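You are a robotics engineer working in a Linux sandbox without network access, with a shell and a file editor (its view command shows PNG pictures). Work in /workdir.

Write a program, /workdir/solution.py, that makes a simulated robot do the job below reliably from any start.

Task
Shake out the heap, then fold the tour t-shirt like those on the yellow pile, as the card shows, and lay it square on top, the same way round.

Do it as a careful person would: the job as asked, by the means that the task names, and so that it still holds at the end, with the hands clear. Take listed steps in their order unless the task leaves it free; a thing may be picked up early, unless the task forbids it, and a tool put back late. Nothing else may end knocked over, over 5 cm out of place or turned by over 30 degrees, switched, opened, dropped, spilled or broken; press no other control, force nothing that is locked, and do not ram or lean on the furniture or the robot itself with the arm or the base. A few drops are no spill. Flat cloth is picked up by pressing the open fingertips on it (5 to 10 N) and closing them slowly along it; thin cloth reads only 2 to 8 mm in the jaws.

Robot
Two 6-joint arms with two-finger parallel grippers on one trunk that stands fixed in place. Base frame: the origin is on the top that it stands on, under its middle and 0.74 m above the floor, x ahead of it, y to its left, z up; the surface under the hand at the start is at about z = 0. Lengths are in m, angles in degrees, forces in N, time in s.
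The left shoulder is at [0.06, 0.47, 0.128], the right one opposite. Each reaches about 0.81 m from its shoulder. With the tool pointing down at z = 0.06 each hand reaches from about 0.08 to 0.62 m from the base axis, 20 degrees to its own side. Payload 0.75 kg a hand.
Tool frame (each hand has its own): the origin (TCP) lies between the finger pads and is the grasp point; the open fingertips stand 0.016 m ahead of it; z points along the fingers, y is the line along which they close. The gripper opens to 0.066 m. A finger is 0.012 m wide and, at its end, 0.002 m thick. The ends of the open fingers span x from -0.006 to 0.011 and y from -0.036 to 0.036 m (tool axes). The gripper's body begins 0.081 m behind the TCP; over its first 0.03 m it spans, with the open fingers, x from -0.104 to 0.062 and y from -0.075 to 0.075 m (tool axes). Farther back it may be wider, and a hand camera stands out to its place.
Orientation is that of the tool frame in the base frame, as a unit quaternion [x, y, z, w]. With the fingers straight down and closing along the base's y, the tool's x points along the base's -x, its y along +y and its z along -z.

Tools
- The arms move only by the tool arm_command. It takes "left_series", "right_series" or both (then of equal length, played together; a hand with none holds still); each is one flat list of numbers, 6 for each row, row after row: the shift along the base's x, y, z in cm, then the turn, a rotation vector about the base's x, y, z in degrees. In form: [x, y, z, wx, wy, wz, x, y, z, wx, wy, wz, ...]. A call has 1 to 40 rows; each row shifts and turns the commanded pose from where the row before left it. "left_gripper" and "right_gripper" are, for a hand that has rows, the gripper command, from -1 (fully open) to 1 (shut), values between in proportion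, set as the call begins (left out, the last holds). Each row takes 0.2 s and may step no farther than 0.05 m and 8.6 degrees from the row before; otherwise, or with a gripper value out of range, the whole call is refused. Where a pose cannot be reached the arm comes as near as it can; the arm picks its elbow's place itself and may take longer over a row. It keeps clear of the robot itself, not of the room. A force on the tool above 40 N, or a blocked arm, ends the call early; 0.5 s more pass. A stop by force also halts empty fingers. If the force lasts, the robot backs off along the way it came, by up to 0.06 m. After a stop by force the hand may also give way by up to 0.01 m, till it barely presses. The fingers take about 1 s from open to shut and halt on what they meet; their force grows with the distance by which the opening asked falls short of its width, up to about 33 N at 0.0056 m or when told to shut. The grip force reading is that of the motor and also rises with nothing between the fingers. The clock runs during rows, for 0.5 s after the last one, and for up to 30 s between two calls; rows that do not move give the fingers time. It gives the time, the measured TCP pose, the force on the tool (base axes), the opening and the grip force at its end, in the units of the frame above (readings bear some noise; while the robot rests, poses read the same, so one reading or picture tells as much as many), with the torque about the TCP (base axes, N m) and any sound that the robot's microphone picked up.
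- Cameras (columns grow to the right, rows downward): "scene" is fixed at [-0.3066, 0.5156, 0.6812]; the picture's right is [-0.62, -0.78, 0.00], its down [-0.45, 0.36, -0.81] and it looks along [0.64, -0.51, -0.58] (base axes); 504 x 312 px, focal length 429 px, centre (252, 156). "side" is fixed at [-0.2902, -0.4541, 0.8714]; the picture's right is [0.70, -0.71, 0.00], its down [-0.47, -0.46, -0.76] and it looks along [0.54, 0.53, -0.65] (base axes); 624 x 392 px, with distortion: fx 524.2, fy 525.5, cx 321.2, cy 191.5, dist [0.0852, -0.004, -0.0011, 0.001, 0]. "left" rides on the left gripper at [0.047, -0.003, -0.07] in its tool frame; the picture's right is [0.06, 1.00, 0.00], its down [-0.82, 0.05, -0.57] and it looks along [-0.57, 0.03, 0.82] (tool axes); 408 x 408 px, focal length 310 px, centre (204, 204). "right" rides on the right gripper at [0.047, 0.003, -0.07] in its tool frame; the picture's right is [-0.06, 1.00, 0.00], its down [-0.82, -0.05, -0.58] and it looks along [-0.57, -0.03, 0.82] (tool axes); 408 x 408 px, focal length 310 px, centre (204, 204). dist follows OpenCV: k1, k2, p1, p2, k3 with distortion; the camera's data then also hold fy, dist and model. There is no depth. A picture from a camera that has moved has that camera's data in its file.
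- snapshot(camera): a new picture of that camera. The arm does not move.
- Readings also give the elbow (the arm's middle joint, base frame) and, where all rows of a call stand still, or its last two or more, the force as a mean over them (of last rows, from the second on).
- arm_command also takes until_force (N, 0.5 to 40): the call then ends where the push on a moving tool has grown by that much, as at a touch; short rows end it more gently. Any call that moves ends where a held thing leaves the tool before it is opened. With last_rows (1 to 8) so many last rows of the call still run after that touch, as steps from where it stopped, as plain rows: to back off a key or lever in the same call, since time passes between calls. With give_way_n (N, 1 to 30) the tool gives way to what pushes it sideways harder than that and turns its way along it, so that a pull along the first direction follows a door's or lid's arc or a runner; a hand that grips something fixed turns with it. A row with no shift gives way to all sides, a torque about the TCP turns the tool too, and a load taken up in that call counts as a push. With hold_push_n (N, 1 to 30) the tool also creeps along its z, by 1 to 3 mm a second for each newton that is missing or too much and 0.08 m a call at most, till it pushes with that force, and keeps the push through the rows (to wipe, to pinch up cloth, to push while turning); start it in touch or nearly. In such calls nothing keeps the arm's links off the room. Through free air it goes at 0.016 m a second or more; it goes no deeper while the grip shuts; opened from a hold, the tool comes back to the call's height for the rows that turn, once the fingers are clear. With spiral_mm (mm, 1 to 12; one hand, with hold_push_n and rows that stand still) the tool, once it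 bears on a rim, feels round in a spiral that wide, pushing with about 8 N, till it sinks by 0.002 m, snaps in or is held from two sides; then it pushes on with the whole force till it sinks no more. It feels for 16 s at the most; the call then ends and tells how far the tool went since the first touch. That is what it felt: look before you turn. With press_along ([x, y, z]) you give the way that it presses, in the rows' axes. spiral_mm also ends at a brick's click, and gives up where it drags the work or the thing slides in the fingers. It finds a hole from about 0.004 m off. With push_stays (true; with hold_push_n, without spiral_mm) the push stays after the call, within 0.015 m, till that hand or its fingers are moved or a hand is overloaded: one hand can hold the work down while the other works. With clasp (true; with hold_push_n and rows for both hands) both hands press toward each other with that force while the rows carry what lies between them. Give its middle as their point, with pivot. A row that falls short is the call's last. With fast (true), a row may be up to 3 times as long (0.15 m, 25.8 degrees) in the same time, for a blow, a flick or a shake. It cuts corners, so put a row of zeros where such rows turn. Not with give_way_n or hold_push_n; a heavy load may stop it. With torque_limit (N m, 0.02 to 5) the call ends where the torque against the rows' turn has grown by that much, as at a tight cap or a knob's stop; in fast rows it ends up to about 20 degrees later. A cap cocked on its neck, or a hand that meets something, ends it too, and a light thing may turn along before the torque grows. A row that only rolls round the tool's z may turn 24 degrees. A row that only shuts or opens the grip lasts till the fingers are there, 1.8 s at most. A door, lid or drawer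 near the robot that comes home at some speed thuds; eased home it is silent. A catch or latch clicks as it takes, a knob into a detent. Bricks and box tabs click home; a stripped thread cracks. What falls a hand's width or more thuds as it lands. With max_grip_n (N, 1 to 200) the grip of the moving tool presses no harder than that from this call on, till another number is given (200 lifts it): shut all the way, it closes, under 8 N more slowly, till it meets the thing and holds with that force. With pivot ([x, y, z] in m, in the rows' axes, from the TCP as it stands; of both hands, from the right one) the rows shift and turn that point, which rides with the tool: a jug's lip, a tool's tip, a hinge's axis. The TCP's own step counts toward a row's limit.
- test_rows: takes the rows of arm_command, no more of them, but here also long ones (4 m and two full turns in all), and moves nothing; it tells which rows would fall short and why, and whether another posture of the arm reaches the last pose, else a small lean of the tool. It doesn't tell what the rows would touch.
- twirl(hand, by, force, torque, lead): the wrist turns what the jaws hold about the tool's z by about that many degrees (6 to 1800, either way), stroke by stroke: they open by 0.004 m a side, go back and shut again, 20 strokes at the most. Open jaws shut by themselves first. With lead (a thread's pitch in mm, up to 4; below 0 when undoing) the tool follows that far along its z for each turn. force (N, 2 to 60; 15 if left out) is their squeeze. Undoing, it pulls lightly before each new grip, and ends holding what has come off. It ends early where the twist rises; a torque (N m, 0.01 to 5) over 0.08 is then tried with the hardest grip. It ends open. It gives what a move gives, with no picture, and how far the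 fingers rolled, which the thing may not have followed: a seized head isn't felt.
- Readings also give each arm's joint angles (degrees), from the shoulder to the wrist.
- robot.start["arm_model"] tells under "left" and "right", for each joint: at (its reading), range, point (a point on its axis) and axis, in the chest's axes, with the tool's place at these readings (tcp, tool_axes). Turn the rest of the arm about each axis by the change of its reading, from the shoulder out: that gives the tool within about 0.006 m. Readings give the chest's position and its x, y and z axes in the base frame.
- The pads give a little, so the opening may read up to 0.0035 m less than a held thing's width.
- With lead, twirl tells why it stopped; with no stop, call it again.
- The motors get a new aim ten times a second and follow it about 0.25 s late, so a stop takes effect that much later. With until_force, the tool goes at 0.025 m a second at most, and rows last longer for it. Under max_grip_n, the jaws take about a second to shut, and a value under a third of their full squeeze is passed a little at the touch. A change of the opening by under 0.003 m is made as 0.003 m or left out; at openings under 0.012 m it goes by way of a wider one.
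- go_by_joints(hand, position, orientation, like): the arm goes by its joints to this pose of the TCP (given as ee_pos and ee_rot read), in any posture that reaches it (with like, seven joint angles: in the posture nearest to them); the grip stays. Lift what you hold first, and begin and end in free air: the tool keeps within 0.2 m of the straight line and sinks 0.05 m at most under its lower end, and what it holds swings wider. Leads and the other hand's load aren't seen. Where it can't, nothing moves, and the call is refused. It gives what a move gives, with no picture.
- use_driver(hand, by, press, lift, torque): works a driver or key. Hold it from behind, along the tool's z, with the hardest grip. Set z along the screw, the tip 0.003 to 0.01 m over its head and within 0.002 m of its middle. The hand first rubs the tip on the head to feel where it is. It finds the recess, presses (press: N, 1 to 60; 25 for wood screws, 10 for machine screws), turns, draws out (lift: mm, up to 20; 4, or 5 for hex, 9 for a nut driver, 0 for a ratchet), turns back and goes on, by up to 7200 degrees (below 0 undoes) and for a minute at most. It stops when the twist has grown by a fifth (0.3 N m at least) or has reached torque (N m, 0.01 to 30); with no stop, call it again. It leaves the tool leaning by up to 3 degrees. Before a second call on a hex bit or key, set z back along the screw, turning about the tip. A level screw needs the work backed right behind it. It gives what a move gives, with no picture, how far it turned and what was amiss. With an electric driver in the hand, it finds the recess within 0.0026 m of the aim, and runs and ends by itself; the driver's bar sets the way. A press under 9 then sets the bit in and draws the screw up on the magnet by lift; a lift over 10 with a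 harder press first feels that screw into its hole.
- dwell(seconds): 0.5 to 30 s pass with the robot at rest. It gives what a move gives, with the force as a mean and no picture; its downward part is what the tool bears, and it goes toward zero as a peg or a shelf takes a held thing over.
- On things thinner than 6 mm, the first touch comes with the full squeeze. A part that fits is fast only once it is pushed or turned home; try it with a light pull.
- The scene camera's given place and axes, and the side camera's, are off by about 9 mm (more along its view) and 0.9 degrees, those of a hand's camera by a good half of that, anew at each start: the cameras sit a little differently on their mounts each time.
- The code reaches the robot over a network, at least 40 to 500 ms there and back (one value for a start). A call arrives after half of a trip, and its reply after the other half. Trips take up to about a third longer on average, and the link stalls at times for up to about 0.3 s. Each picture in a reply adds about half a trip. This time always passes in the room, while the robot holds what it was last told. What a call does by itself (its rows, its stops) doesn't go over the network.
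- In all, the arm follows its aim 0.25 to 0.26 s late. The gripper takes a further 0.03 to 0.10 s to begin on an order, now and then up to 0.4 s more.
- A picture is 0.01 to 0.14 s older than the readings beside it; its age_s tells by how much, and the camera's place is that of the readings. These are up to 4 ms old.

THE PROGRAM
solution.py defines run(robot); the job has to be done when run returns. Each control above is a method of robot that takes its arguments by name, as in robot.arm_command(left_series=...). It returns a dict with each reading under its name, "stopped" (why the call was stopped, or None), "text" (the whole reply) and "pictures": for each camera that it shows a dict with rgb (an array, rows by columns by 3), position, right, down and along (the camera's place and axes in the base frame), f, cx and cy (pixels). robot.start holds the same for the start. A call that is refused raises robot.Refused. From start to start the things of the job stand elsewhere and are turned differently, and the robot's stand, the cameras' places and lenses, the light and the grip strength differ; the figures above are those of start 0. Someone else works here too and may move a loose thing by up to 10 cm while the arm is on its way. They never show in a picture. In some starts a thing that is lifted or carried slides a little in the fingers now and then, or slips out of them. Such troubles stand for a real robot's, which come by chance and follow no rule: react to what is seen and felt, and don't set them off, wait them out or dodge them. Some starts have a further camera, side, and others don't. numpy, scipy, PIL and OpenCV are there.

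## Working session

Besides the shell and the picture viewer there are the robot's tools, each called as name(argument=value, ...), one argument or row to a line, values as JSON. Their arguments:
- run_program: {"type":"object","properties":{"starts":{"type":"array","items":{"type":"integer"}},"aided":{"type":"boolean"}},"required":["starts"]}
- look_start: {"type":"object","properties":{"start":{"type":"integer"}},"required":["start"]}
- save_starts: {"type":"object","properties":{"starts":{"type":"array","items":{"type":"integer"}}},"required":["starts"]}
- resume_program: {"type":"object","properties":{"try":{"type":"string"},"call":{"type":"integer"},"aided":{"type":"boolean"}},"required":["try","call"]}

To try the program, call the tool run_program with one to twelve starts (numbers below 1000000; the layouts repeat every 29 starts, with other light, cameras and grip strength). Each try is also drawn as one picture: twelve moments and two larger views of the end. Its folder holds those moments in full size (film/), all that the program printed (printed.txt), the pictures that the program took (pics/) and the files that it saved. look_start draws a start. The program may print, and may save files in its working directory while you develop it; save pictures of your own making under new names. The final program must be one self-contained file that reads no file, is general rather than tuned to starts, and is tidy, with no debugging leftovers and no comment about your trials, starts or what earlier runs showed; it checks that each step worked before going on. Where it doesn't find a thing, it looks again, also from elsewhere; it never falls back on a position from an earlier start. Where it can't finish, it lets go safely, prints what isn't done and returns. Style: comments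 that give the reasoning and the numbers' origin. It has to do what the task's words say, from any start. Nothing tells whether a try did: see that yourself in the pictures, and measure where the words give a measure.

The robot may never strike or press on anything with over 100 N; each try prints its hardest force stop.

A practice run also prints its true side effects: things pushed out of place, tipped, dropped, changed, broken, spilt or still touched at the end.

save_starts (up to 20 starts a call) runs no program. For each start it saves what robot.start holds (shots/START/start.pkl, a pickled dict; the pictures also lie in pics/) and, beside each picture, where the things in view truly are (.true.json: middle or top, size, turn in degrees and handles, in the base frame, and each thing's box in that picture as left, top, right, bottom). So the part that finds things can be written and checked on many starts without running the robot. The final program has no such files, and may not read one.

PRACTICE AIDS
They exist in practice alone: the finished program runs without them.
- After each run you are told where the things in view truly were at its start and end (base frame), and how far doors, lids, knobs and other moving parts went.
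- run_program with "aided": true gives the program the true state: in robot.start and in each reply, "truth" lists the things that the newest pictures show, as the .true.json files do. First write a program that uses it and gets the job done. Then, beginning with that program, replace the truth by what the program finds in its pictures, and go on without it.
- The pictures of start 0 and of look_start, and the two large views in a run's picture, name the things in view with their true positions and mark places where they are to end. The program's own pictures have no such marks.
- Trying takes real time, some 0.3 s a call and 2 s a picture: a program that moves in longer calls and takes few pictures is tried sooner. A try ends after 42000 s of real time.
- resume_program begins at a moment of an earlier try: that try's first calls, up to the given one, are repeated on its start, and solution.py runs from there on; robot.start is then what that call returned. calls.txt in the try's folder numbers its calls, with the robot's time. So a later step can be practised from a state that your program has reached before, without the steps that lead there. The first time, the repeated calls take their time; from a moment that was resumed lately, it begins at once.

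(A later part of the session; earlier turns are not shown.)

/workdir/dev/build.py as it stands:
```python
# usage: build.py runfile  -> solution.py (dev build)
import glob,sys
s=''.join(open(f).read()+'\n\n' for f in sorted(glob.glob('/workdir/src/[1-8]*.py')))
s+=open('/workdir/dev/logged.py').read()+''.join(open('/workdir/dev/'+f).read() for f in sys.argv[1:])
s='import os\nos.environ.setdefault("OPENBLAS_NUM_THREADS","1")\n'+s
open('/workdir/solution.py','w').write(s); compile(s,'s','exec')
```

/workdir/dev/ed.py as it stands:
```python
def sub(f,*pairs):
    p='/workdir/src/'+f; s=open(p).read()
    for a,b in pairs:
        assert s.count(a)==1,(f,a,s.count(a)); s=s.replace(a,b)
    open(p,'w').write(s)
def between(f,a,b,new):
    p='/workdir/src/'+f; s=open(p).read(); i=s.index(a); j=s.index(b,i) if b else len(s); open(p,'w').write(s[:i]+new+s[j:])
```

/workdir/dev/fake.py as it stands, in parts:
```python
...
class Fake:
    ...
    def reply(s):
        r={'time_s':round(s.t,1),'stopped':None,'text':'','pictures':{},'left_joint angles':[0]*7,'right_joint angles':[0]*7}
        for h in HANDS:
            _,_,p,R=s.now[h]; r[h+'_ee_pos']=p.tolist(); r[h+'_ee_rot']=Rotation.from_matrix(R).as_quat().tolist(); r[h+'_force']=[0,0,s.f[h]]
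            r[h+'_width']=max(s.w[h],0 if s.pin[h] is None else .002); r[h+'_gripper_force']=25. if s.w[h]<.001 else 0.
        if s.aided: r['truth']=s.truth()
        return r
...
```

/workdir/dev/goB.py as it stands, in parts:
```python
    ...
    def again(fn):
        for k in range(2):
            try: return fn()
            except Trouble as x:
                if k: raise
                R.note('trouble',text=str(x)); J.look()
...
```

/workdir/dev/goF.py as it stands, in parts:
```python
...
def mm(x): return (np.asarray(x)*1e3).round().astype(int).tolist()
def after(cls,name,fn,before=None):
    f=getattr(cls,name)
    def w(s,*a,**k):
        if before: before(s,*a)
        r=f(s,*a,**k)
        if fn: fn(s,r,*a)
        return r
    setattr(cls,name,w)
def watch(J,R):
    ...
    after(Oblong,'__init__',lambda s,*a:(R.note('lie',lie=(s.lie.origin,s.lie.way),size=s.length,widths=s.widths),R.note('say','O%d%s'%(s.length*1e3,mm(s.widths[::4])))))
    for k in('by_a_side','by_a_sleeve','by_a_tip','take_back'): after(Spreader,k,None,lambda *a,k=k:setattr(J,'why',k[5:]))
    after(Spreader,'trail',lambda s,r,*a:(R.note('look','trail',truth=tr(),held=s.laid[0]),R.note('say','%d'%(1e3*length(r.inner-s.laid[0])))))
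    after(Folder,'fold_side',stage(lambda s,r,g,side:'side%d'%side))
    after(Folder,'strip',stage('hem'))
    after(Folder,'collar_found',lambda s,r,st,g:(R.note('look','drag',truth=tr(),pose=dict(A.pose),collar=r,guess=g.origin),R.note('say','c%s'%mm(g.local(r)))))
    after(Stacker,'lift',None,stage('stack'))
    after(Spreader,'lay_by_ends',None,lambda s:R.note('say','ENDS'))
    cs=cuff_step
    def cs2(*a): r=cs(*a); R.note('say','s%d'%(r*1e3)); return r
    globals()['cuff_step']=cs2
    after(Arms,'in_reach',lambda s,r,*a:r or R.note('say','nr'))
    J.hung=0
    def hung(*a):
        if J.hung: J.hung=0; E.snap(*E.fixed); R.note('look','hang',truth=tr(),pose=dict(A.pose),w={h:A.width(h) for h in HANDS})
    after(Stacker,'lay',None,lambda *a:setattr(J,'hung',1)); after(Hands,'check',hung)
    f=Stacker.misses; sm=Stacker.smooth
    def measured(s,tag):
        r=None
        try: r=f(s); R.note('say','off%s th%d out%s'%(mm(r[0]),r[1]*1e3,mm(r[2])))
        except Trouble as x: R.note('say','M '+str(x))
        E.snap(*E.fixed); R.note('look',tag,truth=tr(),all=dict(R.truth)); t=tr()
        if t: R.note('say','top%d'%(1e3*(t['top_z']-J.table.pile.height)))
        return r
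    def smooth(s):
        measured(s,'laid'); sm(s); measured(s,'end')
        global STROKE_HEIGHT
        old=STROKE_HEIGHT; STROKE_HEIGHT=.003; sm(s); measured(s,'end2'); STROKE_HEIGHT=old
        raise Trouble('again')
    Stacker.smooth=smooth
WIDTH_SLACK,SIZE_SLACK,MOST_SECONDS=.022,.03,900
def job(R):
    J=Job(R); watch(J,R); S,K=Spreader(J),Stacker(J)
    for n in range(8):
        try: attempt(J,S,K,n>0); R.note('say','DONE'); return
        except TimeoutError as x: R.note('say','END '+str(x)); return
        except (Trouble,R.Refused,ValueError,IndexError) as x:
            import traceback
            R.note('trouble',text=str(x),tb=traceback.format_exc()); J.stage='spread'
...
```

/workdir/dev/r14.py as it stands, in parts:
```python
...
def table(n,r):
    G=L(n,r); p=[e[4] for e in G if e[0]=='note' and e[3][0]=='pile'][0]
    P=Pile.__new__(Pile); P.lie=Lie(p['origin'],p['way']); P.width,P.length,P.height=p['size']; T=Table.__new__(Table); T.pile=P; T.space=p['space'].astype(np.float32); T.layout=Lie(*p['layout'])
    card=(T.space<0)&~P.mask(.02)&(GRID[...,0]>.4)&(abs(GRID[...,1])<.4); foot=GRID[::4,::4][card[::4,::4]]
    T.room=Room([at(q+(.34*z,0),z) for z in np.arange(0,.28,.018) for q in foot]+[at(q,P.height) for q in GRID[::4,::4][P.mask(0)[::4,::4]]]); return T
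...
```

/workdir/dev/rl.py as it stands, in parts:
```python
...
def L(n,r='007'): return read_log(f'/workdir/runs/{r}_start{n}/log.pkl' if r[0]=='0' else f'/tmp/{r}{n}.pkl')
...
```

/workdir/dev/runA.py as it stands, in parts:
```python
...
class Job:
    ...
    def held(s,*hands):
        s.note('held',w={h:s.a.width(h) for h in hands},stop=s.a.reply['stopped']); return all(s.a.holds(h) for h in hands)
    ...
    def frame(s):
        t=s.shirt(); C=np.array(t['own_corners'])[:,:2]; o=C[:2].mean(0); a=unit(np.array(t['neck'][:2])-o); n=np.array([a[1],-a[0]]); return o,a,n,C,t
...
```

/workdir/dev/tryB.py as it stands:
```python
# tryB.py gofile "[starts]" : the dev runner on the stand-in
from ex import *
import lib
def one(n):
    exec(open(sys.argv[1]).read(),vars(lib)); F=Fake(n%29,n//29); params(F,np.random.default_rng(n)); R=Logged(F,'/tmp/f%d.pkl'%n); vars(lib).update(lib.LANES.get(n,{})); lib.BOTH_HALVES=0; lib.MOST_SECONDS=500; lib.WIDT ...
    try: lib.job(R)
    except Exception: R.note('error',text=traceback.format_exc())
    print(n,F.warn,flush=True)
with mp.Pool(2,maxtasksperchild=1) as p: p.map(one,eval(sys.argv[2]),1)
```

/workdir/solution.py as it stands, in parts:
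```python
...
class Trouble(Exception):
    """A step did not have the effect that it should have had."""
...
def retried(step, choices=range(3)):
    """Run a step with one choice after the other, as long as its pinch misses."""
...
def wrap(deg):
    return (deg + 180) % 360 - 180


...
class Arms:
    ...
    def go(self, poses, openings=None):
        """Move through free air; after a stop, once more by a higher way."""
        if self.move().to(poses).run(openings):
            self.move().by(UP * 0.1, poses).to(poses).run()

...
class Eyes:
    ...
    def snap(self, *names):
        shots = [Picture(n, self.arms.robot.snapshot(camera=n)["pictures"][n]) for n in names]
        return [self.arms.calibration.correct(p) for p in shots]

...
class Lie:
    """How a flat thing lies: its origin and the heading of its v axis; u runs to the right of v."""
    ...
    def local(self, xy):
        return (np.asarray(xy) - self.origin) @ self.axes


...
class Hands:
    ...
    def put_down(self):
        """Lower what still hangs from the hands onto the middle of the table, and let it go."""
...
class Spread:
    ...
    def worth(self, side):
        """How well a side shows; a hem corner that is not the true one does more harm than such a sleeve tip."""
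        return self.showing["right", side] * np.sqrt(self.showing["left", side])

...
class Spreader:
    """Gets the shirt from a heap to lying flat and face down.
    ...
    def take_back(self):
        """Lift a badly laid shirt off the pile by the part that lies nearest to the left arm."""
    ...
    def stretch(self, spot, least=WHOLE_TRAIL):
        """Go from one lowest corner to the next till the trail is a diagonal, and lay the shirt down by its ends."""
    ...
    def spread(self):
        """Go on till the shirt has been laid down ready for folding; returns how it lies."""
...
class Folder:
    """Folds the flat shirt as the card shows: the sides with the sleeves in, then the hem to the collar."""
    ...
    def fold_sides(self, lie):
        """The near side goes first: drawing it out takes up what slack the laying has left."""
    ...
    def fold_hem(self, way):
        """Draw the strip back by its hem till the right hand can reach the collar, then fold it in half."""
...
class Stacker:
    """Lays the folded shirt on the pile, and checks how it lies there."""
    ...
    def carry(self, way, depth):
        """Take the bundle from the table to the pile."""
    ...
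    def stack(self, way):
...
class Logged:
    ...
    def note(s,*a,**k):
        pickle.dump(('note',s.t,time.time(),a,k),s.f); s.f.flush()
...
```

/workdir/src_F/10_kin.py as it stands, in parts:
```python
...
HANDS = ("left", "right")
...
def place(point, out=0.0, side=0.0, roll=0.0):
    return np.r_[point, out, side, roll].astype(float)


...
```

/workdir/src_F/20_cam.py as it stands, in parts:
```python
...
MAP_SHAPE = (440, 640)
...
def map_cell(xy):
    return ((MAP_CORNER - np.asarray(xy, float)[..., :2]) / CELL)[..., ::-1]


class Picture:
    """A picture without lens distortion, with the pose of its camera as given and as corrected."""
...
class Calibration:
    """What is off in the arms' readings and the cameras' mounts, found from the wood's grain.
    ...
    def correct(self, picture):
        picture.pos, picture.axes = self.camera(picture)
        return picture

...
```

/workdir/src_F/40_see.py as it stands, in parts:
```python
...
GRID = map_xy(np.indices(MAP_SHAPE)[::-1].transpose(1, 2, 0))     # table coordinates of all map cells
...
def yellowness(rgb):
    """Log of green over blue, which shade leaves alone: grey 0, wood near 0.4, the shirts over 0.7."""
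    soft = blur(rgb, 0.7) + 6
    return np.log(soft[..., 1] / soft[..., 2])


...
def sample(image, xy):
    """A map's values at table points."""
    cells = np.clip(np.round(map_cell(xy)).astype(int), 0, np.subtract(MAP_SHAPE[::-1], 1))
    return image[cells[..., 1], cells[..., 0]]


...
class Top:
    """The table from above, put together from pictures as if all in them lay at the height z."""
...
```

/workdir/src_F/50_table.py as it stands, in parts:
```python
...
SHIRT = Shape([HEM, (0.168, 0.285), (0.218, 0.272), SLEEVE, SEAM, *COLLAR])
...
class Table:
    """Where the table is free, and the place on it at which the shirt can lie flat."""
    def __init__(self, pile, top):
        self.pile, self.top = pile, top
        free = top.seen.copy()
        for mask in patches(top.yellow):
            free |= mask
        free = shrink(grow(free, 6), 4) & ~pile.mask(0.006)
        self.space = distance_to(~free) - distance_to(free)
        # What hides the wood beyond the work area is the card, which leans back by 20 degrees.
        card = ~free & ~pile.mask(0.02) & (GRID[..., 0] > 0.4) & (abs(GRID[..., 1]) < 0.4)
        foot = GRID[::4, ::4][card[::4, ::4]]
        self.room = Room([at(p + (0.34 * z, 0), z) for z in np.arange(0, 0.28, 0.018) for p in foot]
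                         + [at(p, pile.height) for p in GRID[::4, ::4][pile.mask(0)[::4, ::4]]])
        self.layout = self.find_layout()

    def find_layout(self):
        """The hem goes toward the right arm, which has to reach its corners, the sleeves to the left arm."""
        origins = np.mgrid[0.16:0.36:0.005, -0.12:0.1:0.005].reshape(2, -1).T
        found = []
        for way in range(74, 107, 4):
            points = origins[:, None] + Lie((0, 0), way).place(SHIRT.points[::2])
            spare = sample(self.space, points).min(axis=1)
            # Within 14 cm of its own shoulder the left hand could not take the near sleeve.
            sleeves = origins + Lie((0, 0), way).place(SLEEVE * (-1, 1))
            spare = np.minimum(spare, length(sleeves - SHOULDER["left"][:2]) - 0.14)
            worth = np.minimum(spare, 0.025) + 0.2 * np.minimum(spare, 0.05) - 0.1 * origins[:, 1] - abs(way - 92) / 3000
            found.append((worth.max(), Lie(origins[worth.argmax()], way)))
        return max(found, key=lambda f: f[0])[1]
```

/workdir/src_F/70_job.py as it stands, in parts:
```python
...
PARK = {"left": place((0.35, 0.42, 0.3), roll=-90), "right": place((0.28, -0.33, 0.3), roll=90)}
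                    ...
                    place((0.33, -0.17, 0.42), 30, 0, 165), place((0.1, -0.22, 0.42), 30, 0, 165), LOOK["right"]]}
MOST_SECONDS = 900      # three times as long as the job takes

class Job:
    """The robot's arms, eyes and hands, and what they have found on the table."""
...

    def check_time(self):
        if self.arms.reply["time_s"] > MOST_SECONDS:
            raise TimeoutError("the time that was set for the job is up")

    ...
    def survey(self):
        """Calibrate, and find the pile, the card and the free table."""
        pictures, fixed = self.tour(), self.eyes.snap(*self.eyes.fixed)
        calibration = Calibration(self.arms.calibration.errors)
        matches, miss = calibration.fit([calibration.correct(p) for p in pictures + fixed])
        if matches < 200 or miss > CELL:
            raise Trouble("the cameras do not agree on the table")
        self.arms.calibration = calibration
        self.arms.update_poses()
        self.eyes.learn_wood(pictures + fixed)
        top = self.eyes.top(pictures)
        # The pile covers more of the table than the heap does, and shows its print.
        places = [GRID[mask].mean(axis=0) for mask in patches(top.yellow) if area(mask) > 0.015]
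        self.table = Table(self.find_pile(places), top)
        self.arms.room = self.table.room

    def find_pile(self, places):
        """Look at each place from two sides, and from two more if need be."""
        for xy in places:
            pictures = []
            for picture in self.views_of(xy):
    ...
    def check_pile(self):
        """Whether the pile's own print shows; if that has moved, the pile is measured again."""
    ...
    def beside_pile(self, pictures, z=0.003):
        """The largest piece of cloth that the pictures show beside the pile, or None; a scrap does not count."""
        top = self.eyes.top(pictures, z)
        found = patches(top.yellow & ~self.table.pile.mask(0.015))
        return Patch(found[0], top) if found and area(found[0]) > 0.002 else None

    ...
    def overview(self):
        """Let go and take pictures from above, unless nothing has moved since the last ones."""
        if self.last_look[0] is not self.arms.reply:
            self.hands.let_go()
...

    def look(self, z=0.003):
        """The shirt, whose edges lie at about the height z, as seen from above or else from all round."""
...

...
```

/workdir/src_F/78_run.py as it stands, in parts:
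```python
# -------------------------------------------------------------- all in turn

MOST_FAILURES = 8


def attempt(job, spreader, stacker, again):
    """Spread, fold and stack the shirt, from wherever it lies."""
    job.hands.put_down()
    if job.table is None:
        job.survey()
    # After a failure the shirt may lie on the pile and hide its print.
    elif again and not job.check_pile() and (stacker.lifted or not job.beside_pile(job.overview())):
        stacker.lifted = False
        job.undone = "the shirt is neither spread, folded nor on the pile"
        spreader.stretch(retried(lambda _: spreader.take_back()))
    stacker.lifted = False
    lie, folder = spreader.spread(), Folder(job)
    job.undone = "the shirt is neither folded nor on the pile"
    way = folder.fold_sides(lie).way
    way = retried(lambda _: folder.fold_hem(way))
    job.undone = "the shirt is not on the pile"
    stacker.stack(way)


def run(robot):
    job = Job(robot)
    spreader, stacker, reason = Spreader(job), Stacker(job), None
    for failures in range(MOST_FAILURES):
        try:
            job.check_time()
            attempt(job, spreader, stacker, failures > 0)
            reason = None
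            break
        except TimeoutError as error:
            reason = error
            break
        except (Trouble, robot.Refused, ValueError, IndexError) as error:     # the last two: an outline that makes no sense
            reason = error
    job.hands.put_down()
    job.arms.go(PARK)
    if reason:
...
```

```bash
cd /workdir/dev; python3 - <<'E'
from ed import *
sub('50_table.py',
("""            found.append((worth.max(), Lie(origins[worth.argmax()], way)))
        return max(found, key=lambda f: f[0])[1]""","""            found.append((worth.max(), spare[worth.argmax()], Lie(origins[worth.argmax()], way)))
        _, spare, layout = max(found, key=lambda f: f[0])
        if spare < -0.03:       # a sleeve's tip may curl up against something by that much
            raise Trouble("there is no room within both arms' reach to lay the shirt flat")
        return layout"""))
sub('70_job.py',
("MOST_SECONDS = 900      # three times as long as the job takes","JOB_SECONDS = 300       # the job takes about so long, and is given three times as much"),
("""    def check_time(self):
        if self.arms.reply["time_s"] > MOST_SECONDS:""","""    def check_time(self, needed=0):
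        if self.arms.reply["time_s"] + needed > 3 * JOB_SECONDS:"""))
open('/workdir/src/78_run.py','w').write('''# -------------------------------------------------------------- all in turn

MOST_FAILURES = 8


def attempt(job, spreader, stacker, again):
    """Spread, fold and stack the shirt, from wherever it lies."""
    job.hands.put_down()
    job.check_time()
    if job.table is None:
        job.survey()
    # After a failure the shirt may lie on the pile and hide its print.
    elif again and not job.check_pile() and (stacker.lifted or not job.beside_pile(job.overview())):
        job.check_time(JOB_SECONDS)
        stacker.lifted = False
        job.undone = "the shirt is neither spread, folded nor on the pile"
        spreader.stretch(retried(lambda _: spreader.take_back()))
    stacker.lifted = False
    lie, folder = spreader.spread(), Folder(job)
    job.undone = "the shirt is neither folded nor on the pile"
    way = folder.fold_sides(lie).way
    way = retried(lambda _: folder.fold_hem(way))
    job.undone = "the shirt is not on the pile"
    stacker.stack(way)


def run(robot):
    job = Job(robot)
    spreader, stacker, reason = Spreader(job), Stacker(job), None
    for failures in range(MOST_FAILURES):
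        try:
            attempt(job, spreader, stacker, failures > 0)
            reason = None
            break
        except TimeoutError as error:
            reason = error
            break
        # The last three come of outlines that make no sense; the next attempt begins with a new look.
        except (Trouble, robot.Refused, ValueError, IndexError, cv2.error) as error:
            reason = error
    job.hands.put_down()
    job.arms.go(PARK)
    if reason:
        print(f"Not done: {job.undone} ({reason}).")
''')
s=open('goF.py').read()
s=s[s.index('def mm('):]
s='LANES={}\n'+s
a=s.index('    cs=cuff_step'); b=s.index("    after(Arms,'in_reach'")
s=s[:a]+'''    cs=cuff_faces_right
    def cs2(patch,frame):
        u,v=frame.local(patch.points).T; reach=np.array([np.max(-u[abs(v-s)<.004],initial=0) for s in np.arange(-.23,.201,.005)]); st=(reach[10:]-reach[:-10])*(np.maximum(reach[10:],reach[:-10])>.21)
        r=cs(patch,frame); R.note('say','%s%d/%d'%('A' if r else 'B',st.max()*1e3,st.min()*1e3)); return r
    globals()['cuff_faces_right']=cs2
'''+s[b:]
a=s.index('    f=Stacker.misses'); b=s.index('def job(R)')
s=s[:a]+'''    f=Stacker.misses
    def measured(s):
        try:
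            r=f(s); R.note('say','off%s th%d out%s'%(mm(r[0]),r[1]*1e3,mm(r[2]))); return r
        finally:
            E.snap(*E.fixed); R.note('look','laid',truth=tr(),all=dict(R.truth)); t=tr()
            if t: R.note('say','top%d'%(1e3*(t['top_z']-J.table.pile.height)))
    Stacker.misses=measured
'''+s[b:]
s=s.replace("R.note('say','DONE'); return","R.note('say','DONE'); J.hands.put_down(); J.arms.go(PARK); return").replace('200*60','250*60').replace("ValueError,IndexError)","ValueError,IndexError,cv2.error)")
open('goG.py','w').write(s)
t=open('tryB.py').read().replace('lib.MOST_SECONDS=500','lib.JOB_SECONDS=200'); open('tryB.py','w').write(t)
open('clean.py','w').write('''# clean.py : solution.py from src only
import glob
s='\\n\\n'.join(open(f).read() for f in sorted(glob.glob('/workdir/src/[0-8]*.py')))
open('/workdir/solution.py','w').write(s); compile(s,'s','exec'); print(len(s.splitlines()),'lines; longest',max(map(len,s.splitlines())))
''')
E
cat lib.py; (timeout 570 python3 tryB.py goG.py "[0,1,2,3,22]" 2>&1 | tail; python3 rl.py f "[0,1,2,3,22]")
```

```text
import os
os.environ.setdefault('OPENBLAS_NUM_THREADS','1')
import glob,pickle,json,sys,time
for _f in sorted(glob.glob('/workdir/src/[1-8]*.py')): exec(compile(open(_f).read(),_f,'exec'))
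np.set_printoptions(precision=3,suppress=True,linewidth=220)
sys.path.insert(0,'/workdir/dev')
from m import mont
exec(open('/workdir/dev/logged.py').read())
1 {'overstretch': (0.002, 68.1)}
0 {'overstretch': (0.015, 516.1)}
2 {'overstretch': (0.008, 391.2)}
3 {'overstretch': (0.039, 159.6)}
22 {'overstretch': (0.034, 542.9)}
== 0 wall 3 min sim 606: cal(999,0.00) L[ 0.22] m0.19 22:P[l2.0] 229 36:P[l2.0] 451 50:P[l2.0] 472 63:P[l2.0] 485 75:P[r2.0] ENDS L[keep 0.54] B19/-33 L[ 0.56] 97:P[l2.0] 513 109:P[r2.0] ENDS L[keep 0.49] B67/-160 L[ 0.49] 130:P[l2.0] 478 142:P[r2.0] ENDS L[keep 0.47] B140/-53 L[ 0.47] 165:P[l2.0] 489 176:P[r2.0] ENDS L[keep 0.44] B35/-49 L[ 0.44] 197:P[l2.0] 475 208:P[r2.0] ENDS L[keep 0.54] A152/-67 225:P[l2.0] L[ 0.86] m0.85 side 245:P[l2.0 r2.0] L[ 0.86] m0.76 side 265:P[l2.0 r2.0] L[ 0.86] m0.78 side 285:P[l2.0 r2.0] L[ 0.86] m0.77 side 305:P[l2.0 r2.0] L[ 0.83] m0.65 side 324:P[l2.0 r2.0] L[ 0.86] m0.76 side 344:P[l2.0 r2.0] L[ 0.86] m0.76 side 364:P[l2.0 r2.0] L[ 0.85] m0.72 side 384:P[l2.0 r2.0] L[ 0.83] m0.65 sleeve 404:P[l2.0] 464 417:P[l2.0] 440 431:P[l2.0] 434 442:P[r2.0] ENDS L[keep 0.47] B51/-55 L[ 0.48] 464:P[l2.0] 497 476:P[r2.0] ENDS L[keep 0.57] A160/-49 493:P[l2.0] L[ 0.93] m1.01r2.0 side 513:P[l2.0 r2.0] L[ 0.93] m1.12r1.8 side 533:P[l2.0 r2.0] L[ 0.93] m1.15r2.3 side 553:P[l2.0 r2.0] L[ 0.91] m0.84^r2.8 side 573:P[l2.0 r2.0] L[ 0.93] m1.13r2.5 side 593:P[l2.0 r2.0] L[ 0.93] m1.11r2.2 END the time that was set for the job is up
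== 1 wall 1 min sim 153: cal(999,0.00) L[ 0.18] m0.17 22:P[l2.0] 305 36:P[l2.0] 520 48:P[r2.0] ENDS L[keep 0.69] A228/-55 65:P[l2.0] L[ 1.00] m1.59r0.8 m1.59r0.8 85:P[l2.0 r2.0] L[side- 0.69] m0.99 m0.99 98:P[l2.0 r2.0] L[side1 0.39] O459[134, 148, 162] 114:P[l2.0 r2.0] c[15, -28] L[hem 0.21] O230[160, 166, 170] pile1 136:P[l2.0 r2.0] off[13, 10] th25 out[-2, -4, 5, 15] L[laid 0.23] top58 DONE
== 2 wall 3 min sim 495: cal(999,0.00) L[ 0.17] m0.21 22:P[l2.0] 243 36:P[l2.0] 459 50:P[l2.0] 498 61:P[r2.0] ENDS L[keep 0.41] B128/-112 L[ 0.41] 84:P[l2.0] 486 95:P[r2.0] ENDS L[keep 0.44] B154/-108 L[ 0.44] 116:P[l2.0] 451 129:P[l2.0] 437 143:P[l2.0] 456 154:P[r2.0] ENDS L[keep 0.44] A182/-53 172:P[l2.0] L[ 0.68] m0.69^ sleeve 192:P[l2.0] 452 205:P[l2.0] 486 218:P[l2.0] 486 230:P[r2.0] ENDS L[keep 0.42] B130/-75 L[ 0.42] 251:P[l2.0] 491 263:P[r2.0] ENDS L[keep 0.42] B140/-66 L[ 0.42] 285:P[l2.0] 459 299:P[l2.0] 493 310:P[r2.0] ENDS L[keep 0.48] B207/-108 L[ 0.48] 332:P[l2.0] 459 345:P[l2.0] 468 358:P[l2.0] 521 370:P[r2.0] ENDS L[keep 0.71] A221/-53 387:P[l2.0] L[ 1.01] m1.73^r0.6 side 407:P[l2.0 r2.0] L[ 1.00] m1.70r0.7 m1.70r0.7 428:P[l2.0 r2.0] L[side- 0.70] m0.97 m0.97 441:P[l2.0 r2.0] L[side1 0.39] O460[140, 146, 160] 456:P[l2.0 r2.0] c[9, -11] L[hem 0.21] O232[160, 164, 168] pile1 478:P[l2.0 r2.0] off[11, 24] th34 out[-3, -8, -5, 21] L[laid 0.22] top47 DONE
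== 3 wall 3 min sim 606: cal(999,0.00) L[ 0.15] m0.15 22:P[l2.0] 269 35:P[l2.0] 479 49:P[l2.0] 508 60:P[r2.0] ENDS L[keep 0.67] A235/-47 77:P[l2.0] L[ 0.86] m0.93 side 97:P[l2.0 r2.0] L[ 0.86] m0.89 side 117:P[l2.0 r2.0] L[ 0.86] m0.89 side 137:P[l2.0 r2.0] L[ 0.88] m0.93 side 157:P[l2.0 r2.0] L[ 0.88] m0.86 side 176:P[l2.0 r2.0] L[ 0.90] m0.98r2.2 side 196:P[l2.0 r2.0] L[ 0.91] m0.99 side 216:P[l2.0 r2.0] L[ 0.89] m0.84r2.3 side 236:P[l2.0 r2.0] L[ 0.90] m0.97 sleeve 256:P[l2.0] 511 268:P[r2.0] ENDS L[keep 0.57] A184/-51 285:P[l2.0] L[ 0.85] m0.80 side 305:P[l2.0 r2.0] L[ 0.92] m1.10 side 325:P[l2.0 r2.0] L[ 0.92] m1.07r2.2 side 345:P[l2.0 r2.0] L[ 0.92] m1.14 side 365:P[l2.0 r2.0] L[ 0.91] m1.12 side 385:P[l2.0 r2.0] L[ 0.92] m1.15r2.3 side 404:P[l2.0 r2.0] L[ 0.92] m1.15r2.2 side 424:P[l2.0 r2.0] L[ 0.91] m1.14 side 444:P[l2.0 r2.0] L[ 0.92] m1.14r2.1 sleeve 464:P[l2.0] 510 476:P[r2.0] ENDS L[keep 0.69] A245/-51 493:P[l2.0] L[ 0.90] m1.05 side 513:P[l2.0 r2.0] L[ 0.92] m1.15r2.2 side 533:P[l2.0 r2.0] L[ 0.91] m1.11r2.1 side 553:P[l2.0 r2.0] L[ 0.92] m1.14r2.1 side 573:P[l2.0 r2.0] L[ 0.92] m1.15r2.1 side 593:P[l2.0 r2.0] L[ 0.91] m1.13 END the time that was set for the job is up
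== 22 wall 4 min sim 619: cal(999,0.00) L[ 0.24] m0.18 24:P[l2.0] 190 38:P[l2.0] 506 50:P[r2.0] ENDS L[keep 0.62] A168/-45 67:P[l2.0] L[ 0.76] m0.53^ sleeve 86:P[l2.0] 470 98:P[r2.0] ENDS L[keep 0.59] A148/-43 115:P[l2.0] L[ 0.72] m0.56 sleeve 134:P[l2.0] 461 148:P[l2.0] 425 161:P[l2.0] 450 173:P[r0.0] L[ 0.37] m0.52 183:P[l2.0] 293 197:P[l2.0] 488 208:P[r2.0] ENDS L[keep 0.53] B206/-155 L[ 0.54] 230:P[l2.0] 494 241:P[r2.0] ENDS L[keep 0.62] A182/-31 258:P[l2.0] L[ 0.92] m0.90^r2.1 side 277:P[l2.0 r2.0] L[ 0.90] m0.89 side 298:P[l2.0 r2.0] L[ 0.91] m0.89r2.2 side 320:P[l2.0 r2.0] L[ 0.91] m0.87r2.3 side 341:P[l2.0 r2.0] L[ 0.92] m0.91r2.2 side 362:P[l2.0 r2.0] L[ 0.92] m0.95r2.1 side 383:P[l2.0 r2.0] L[ 0.93] m0.95^r2.1 side 404:P[l2.0 r2.0] L[ 0.91] m0.97r2.1 side 425:P[l2.0 r2.0] L[ 0.92] m0.94^r2.2 sleeve 446:P[l2.0] 477 458:P[r2.0] ENDS L[keep 0.54] B196/-166 L[ 0.54] 479:P[l2.0] 491 491:P[r2.0] ENDS L[keep 0.56] B174/-190 L[ 0.56] 511:P[l2.0] 476 523:P[r2.0] ENDS L[keep 0.48] A154/-37 540:P[l2.0] L[ 0.72] m0.37 sleeve 558:P[l2.0] 476 571:P[r2.0] ENDS L[keep 0.54] B144/-55 L[ 0.55] 591:P[l2.0] 475 603:P[r2.0] ENDS L[keep 0.57] B79/-102 L[ 0.57] END the time that was set for the job is up
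```

```bash
cd /workdir/dev; python3 r5.py f "[0,3]" "o>.8" 8
```

```text
39
```

View /workdir/view/a.jpg

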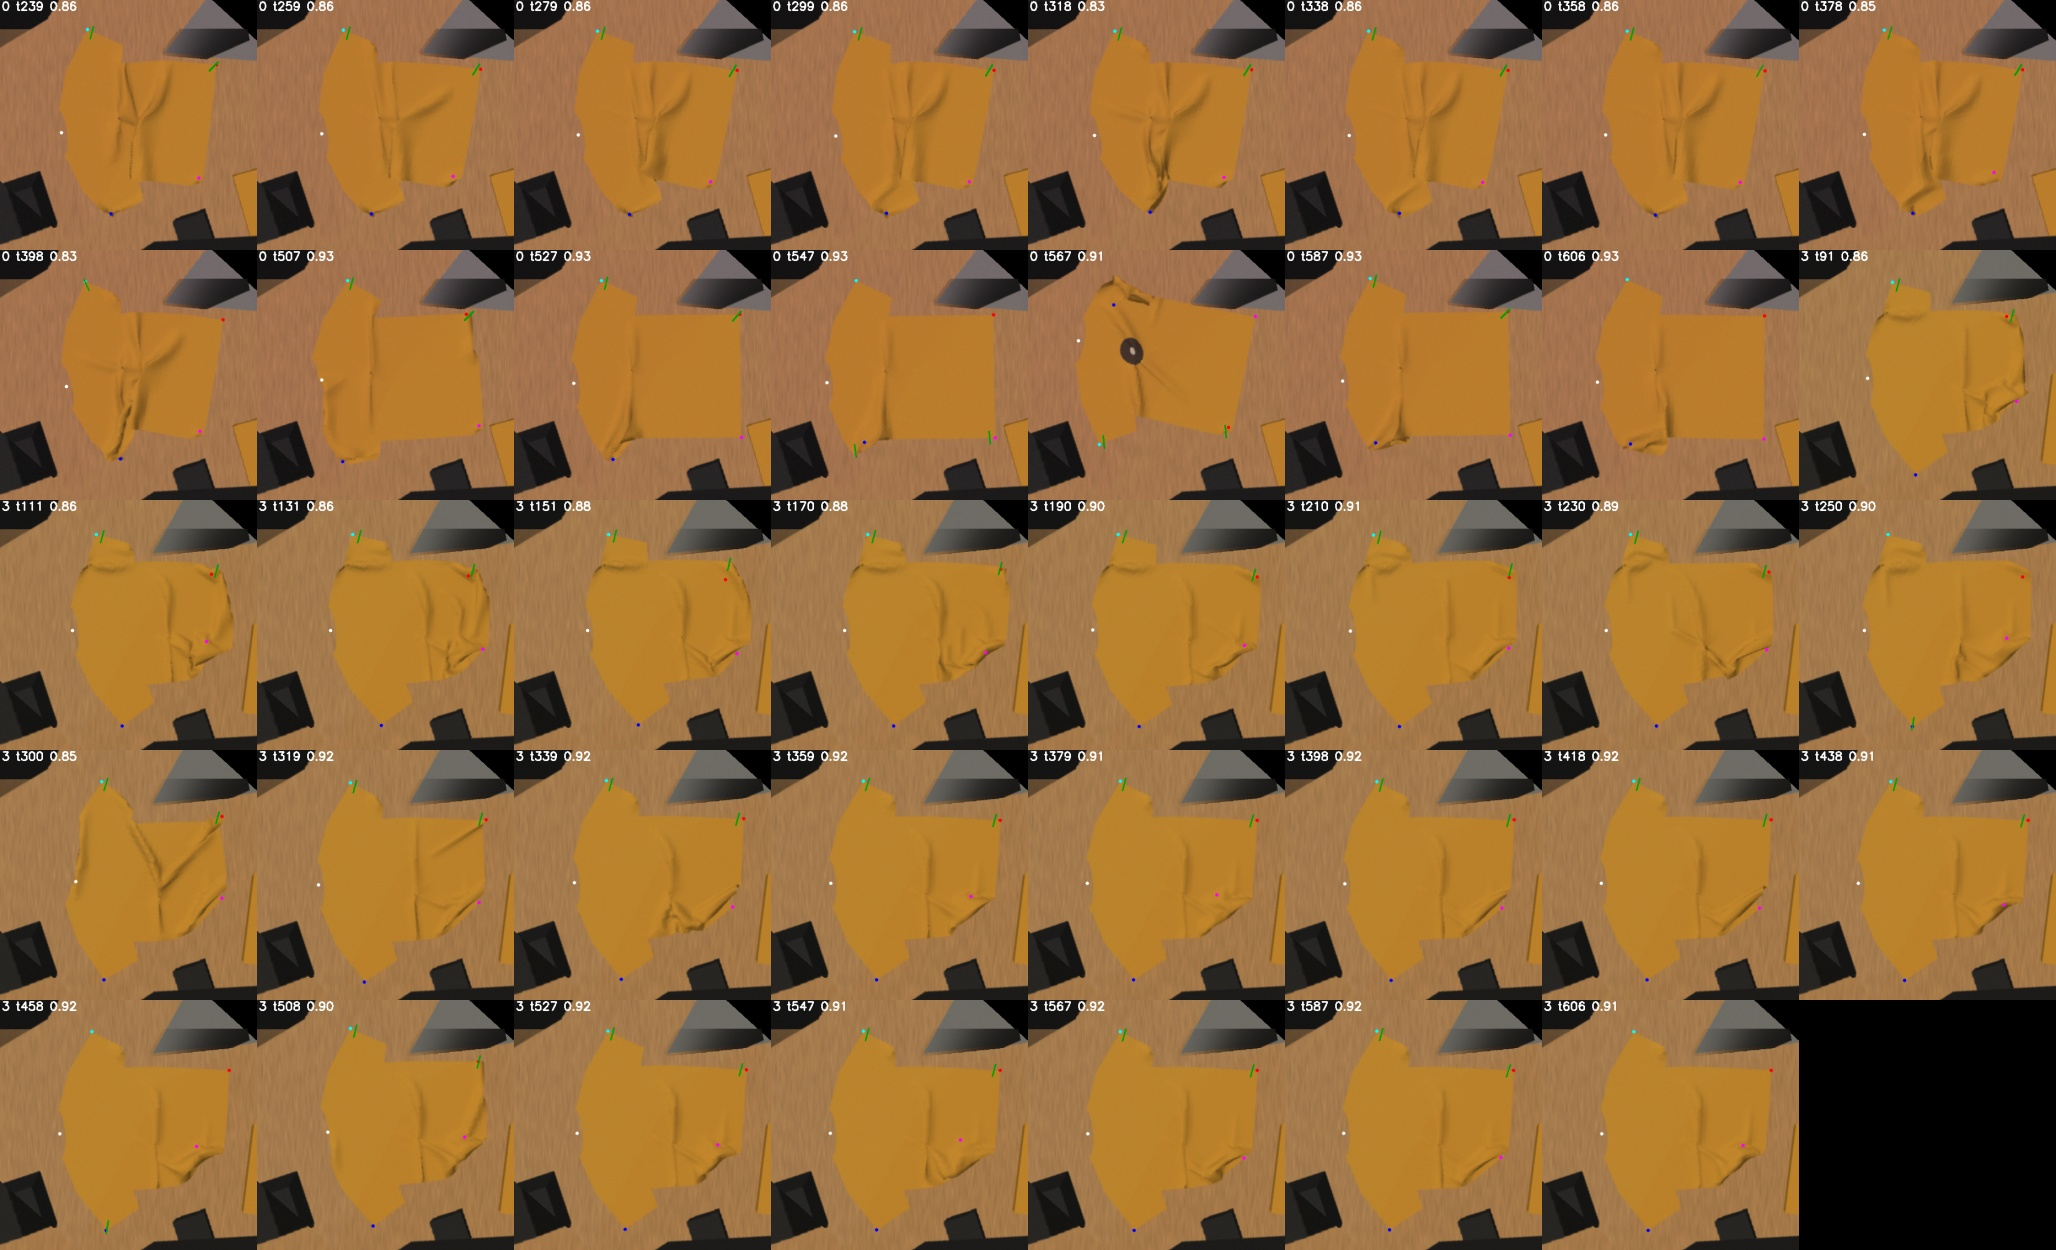

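```bash
cd /workdir/dev; sed 's/250\*60/9*60/' goG.py > goG22.py; python3 build.py goG22.py
```

```text
(no output)
```

run_program(
  starts=[51],
  aided=true,
)

```text
start 51: the program ran to its end; ended at 79 s after 60 calls; force stops 0; side effects: tour tee on the floor; picture: runs/023_start51/film.png
truly, at the start (base frame, m): tour t-shirt middle [0.362, -0.046, 0.035], its own corners (two of the hem, then the upper outer ends) [[0.422, -0.071, 0.001], [0.353, -0.069, 0.001], [0.295, 0.036, 0.002], [0.373, -0.001, 0.001]], the middle of its top edge [0.366, -0.021, 0.078], 17% lying open; folded tour t-shirt middle [0.116, 0.2, 0.031], turned 144.0 degrees; folded tour t-shirt middle [0.115, 0.208, 0.01], turned 141.0 degrees
truly, at the end (base frame, m): tour t-shirt middle [0.338, 0.374, -0.719], its own corners (two of the hem, then the upper outer ends) [[0.369, 0.49, -0.731], [0.29, 0.475, -0.716], [0.388, 0.45, -0.739], [0.276, 0.446, -0.739]], the middle of its top edge [0.232, 0.294, -0.723], 22% lying open
```

```bash
cd /workdir/dev; python3 rl.py 023; cat > r43.py <<'E'
from rl import *
G=L(int(sys.argv[2]),sys.argv[1]); P=[]; cal=None
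for k,t,w,a,rep in G:
    if k=='note' and a[0]=='cal': cal=rep
    if k=='note' and a[0]=='pile': pl=rep; break
    if k=='snapshot': P+=[Picture(n,p) for n,p in rep['pictures'].items()]
print({k:v for k,v in pl.items() if k not in('space','truth')})
C=Calibration(cal['errors']); C.errors=cal['errors']; P=[C.correct(p) for p in P if p.name in HANDS][:12]
T=Top([(p,yellowness(p.rgb)-cal['wood'][p.name]) for p in P],.003); im=T.rgb[...,::-1].clip(0,255).astype(np.uint8).copy()
sp=pl['space'].astype(float); im2=im.copy(); im2[sp<0]//=3; l=Lie(*pl['layout']); cv2.polylines(im2,[map_cell(l.place(SHIRT.corners)).round().astype(np.int32)],True,(255,255,255),1)
print('spare',sample(sp,l.place(SHIRT.points)).min(),MAP_SHAPE,GRID[0,0],GRID[-1,-1])
cv2.imwrite('/workdir/view/a.jpg',np.vstack([im,im2]))
E
python3 r43.py 023 51
```

```text
== 51 wall 9 min sim 79: cal(747,0.26) L[ 0.17] m0.18 33:P[l9.0] 290 48:P[l0.0] L[ 0.22] m0.07 60:P[l0.0] L[ 0.22] 74:P[l0.0] END wall
{'origin': array([0.122, 0.199]), 'way': np.float64(231.4399149601015), 'size': (0.21315772831439972, 0.23227664828300476, np.float64(0.040116461335336064)), 'label': array([0.147, 0.22 , 0.04 ]), 'layout': (array([ 0.16, -0.12]), 102)}
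spare -0.021575927734375 (440, 640) [0.76 0.7 ] [-0.118 -0.578]
```

View /workdir/view/a.jpg

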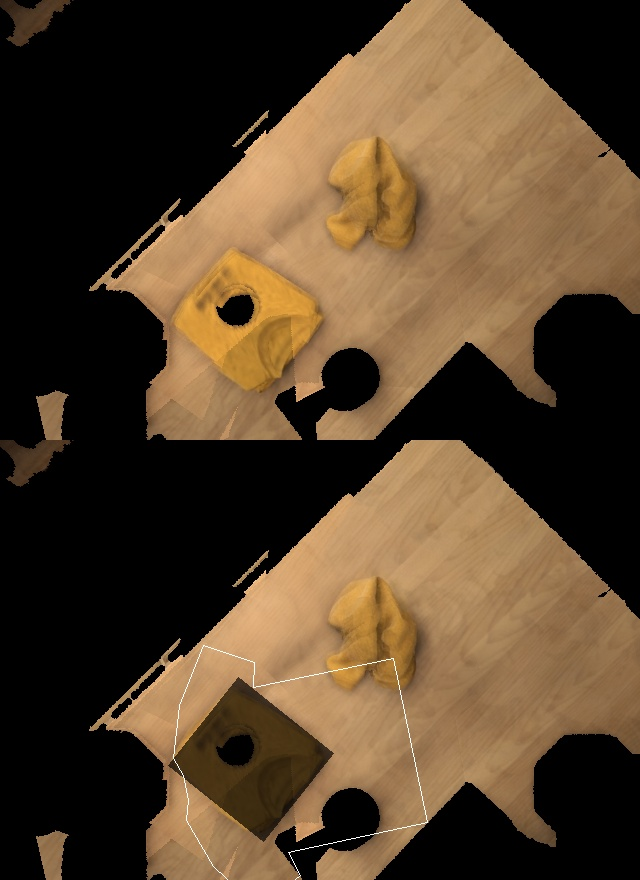

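View /workdir/runs/023_start51/film.png

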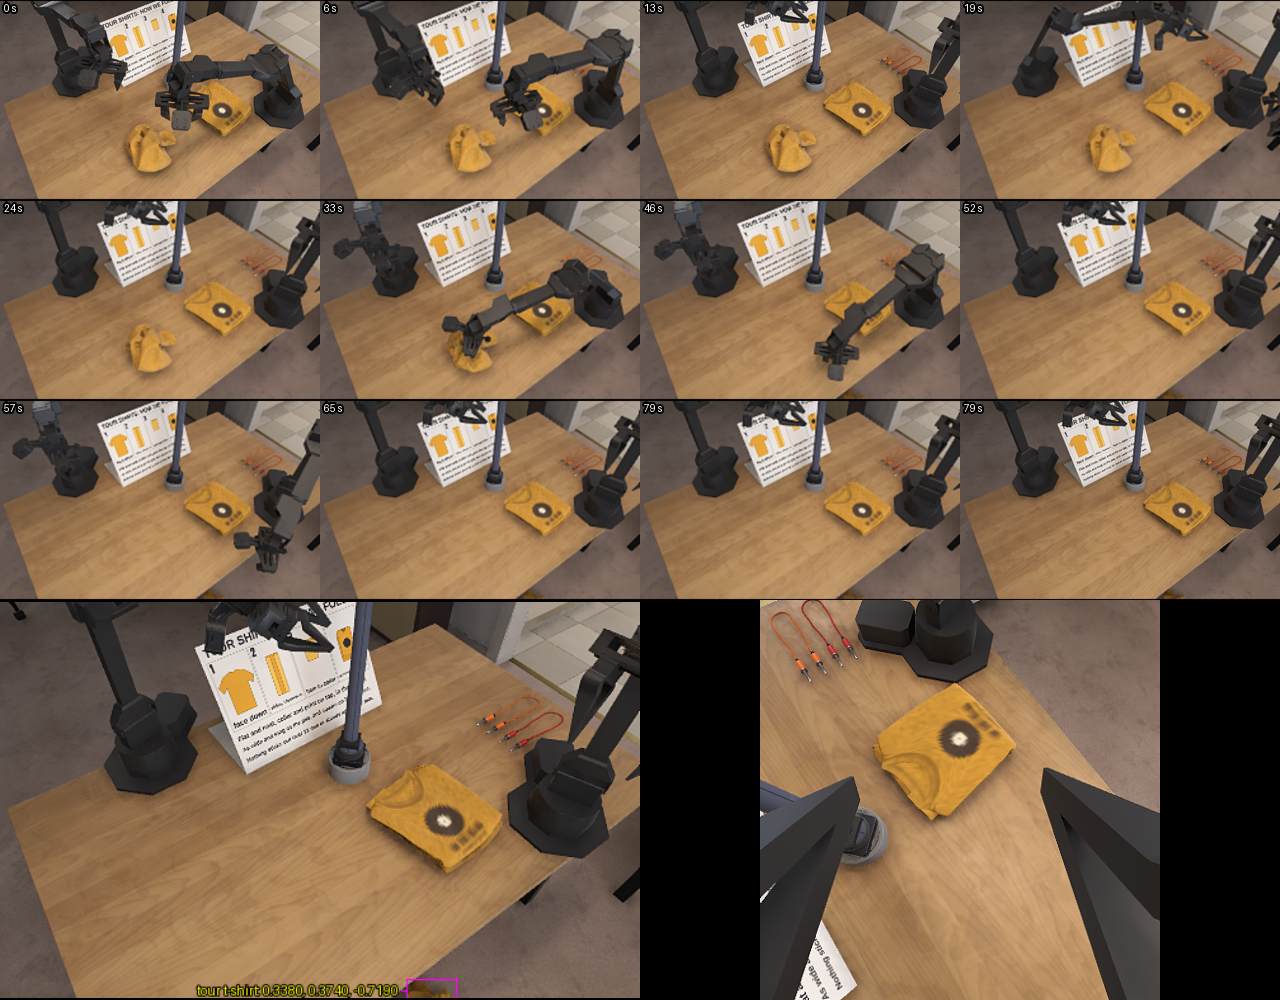

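```bash
cd /workdir/dev; python3 - <<'E'
from ed import *
sub('50_table.py',
("""        _, spare, layout = max(found, key=lambda f: f[0])
        if spare < -0.03:       # a sleeve's tip may curl up against something by that much
            raise Trouble("there is no room within both arms' reach to lay the shirt flat")
        return layout""","""        return max(found, key=lambda f: f[0])[1:]"""),
("        self.layout = self.find_layout()\n","        self.spare, self.layout = self.find_layout()\n"),
("""        \"\"\"The hem goes toward the right arm, which has to reach its corners, the sleeves to the left arm.\"\"\"
""","""        \"\"\"The room to spare round the flat shirt, and its place.

        The hem goes toward the right arm, which has to reach its corners, the sleeves to the left arm.
        \"\"\"
        cloth = np.vstack([SHIRT.points[::2], np.mgrid[-0.1:0.11:0.05, 0.05:0.41:0.05].reshape(2, -1).T])
"""),
("Lie((0, 0), way).place(SHIRT.points[::2])","Lie((0, 0), way).place(cloth)"))
sub('70_job.py',
("""        self.table = Table(self.find_pile(places), top)
        self.arms.room = self.table.room
""","""        table = Table(self.find_pile(places), top)
        if table.spare < -0.03:     # a sleeve's tip may curl up against something by that much
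            raise Trouble("there is no room within both arms' reach to lay the shirt flat")
        if abs(wrap(table.pile.lie.way)) > 60:
            raise Trouble("the pile is so turned that the arms would have to cross over it")
        self.table, self.arms.room = table, table.room
"""))
E
cat > /workdir/src/00_head.py <<'E'
"""Shake out the heaped tour t-shirt, fold it as the card shows and lay it on the pile.

1. Survey: the cameras and the arms' readings are calibrated on the table's wood grain; the
   pile, the card and the free table are found in views from above.
2. Spread: the shirt is hung from one lowest corner after the other and shaken, till a hem corner
   and the sleeve of the same side are held. By these it is laid out, until it is flat and face down.
3. Fold: both sides with their sleeves go in to the pile's width, then the hem goes to the collar.
4. Stack: the bundle is lifted by its collar end and laid on the pile, which turns the print up.

The shirt is looked at anew before each pinch, and the jaws are read after each pinch and carry.
What has gone wrong is spread and folded again. Lengths are in metres, angles in degrees.
"""
E
cat > r44.py <<'E'
from rl import *
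for r,n in [('023',51)]+[('022',k) for k in(58,59,60,67,73,82)]:
    G=L(n,r); pl=[e[4] for e in G if e[0]=='note' and e[3][0]=='pile'][0]
    T=Table.__new__(Table); T.space=pl['space'].astype(float); sp,l=T.find_layout(); print(n,round(sp,3),l.origin,l.way,pl['layout'],round(pl['way']))
E
python3 r44.py; python3 build.py goG.py; cp -r ../src ../src_G
```

```text
51 -0.075 [ 0.26 -0.12] 90 (array([ 0.16, -0.12]), 102) 231
58 0.021 [ 0.265 -0.09 ] 82 (array([ 0.265, -0.09 ]), 82) 14
59 0.013 [ 0.32  -0.065] 98 (array([ 0.32 , -0.065]), 98) 330
60 0.044 [ 0.31 -0.1 ] 90 (array([ 0.31, -0.1 ]), 90) 352
67 0.016 [ 0.295 -0.07 ] 86 (array([ 0.295, -0.07 ]), 86) 12
73 0.015 [ 0.35  -0.035] 94 (array([ 0.35 , -0.035]), 94) 14
82 0.017 [ 0.355 -0.045] 98 (array([ 0.355, -0.045]), 98) 14
```

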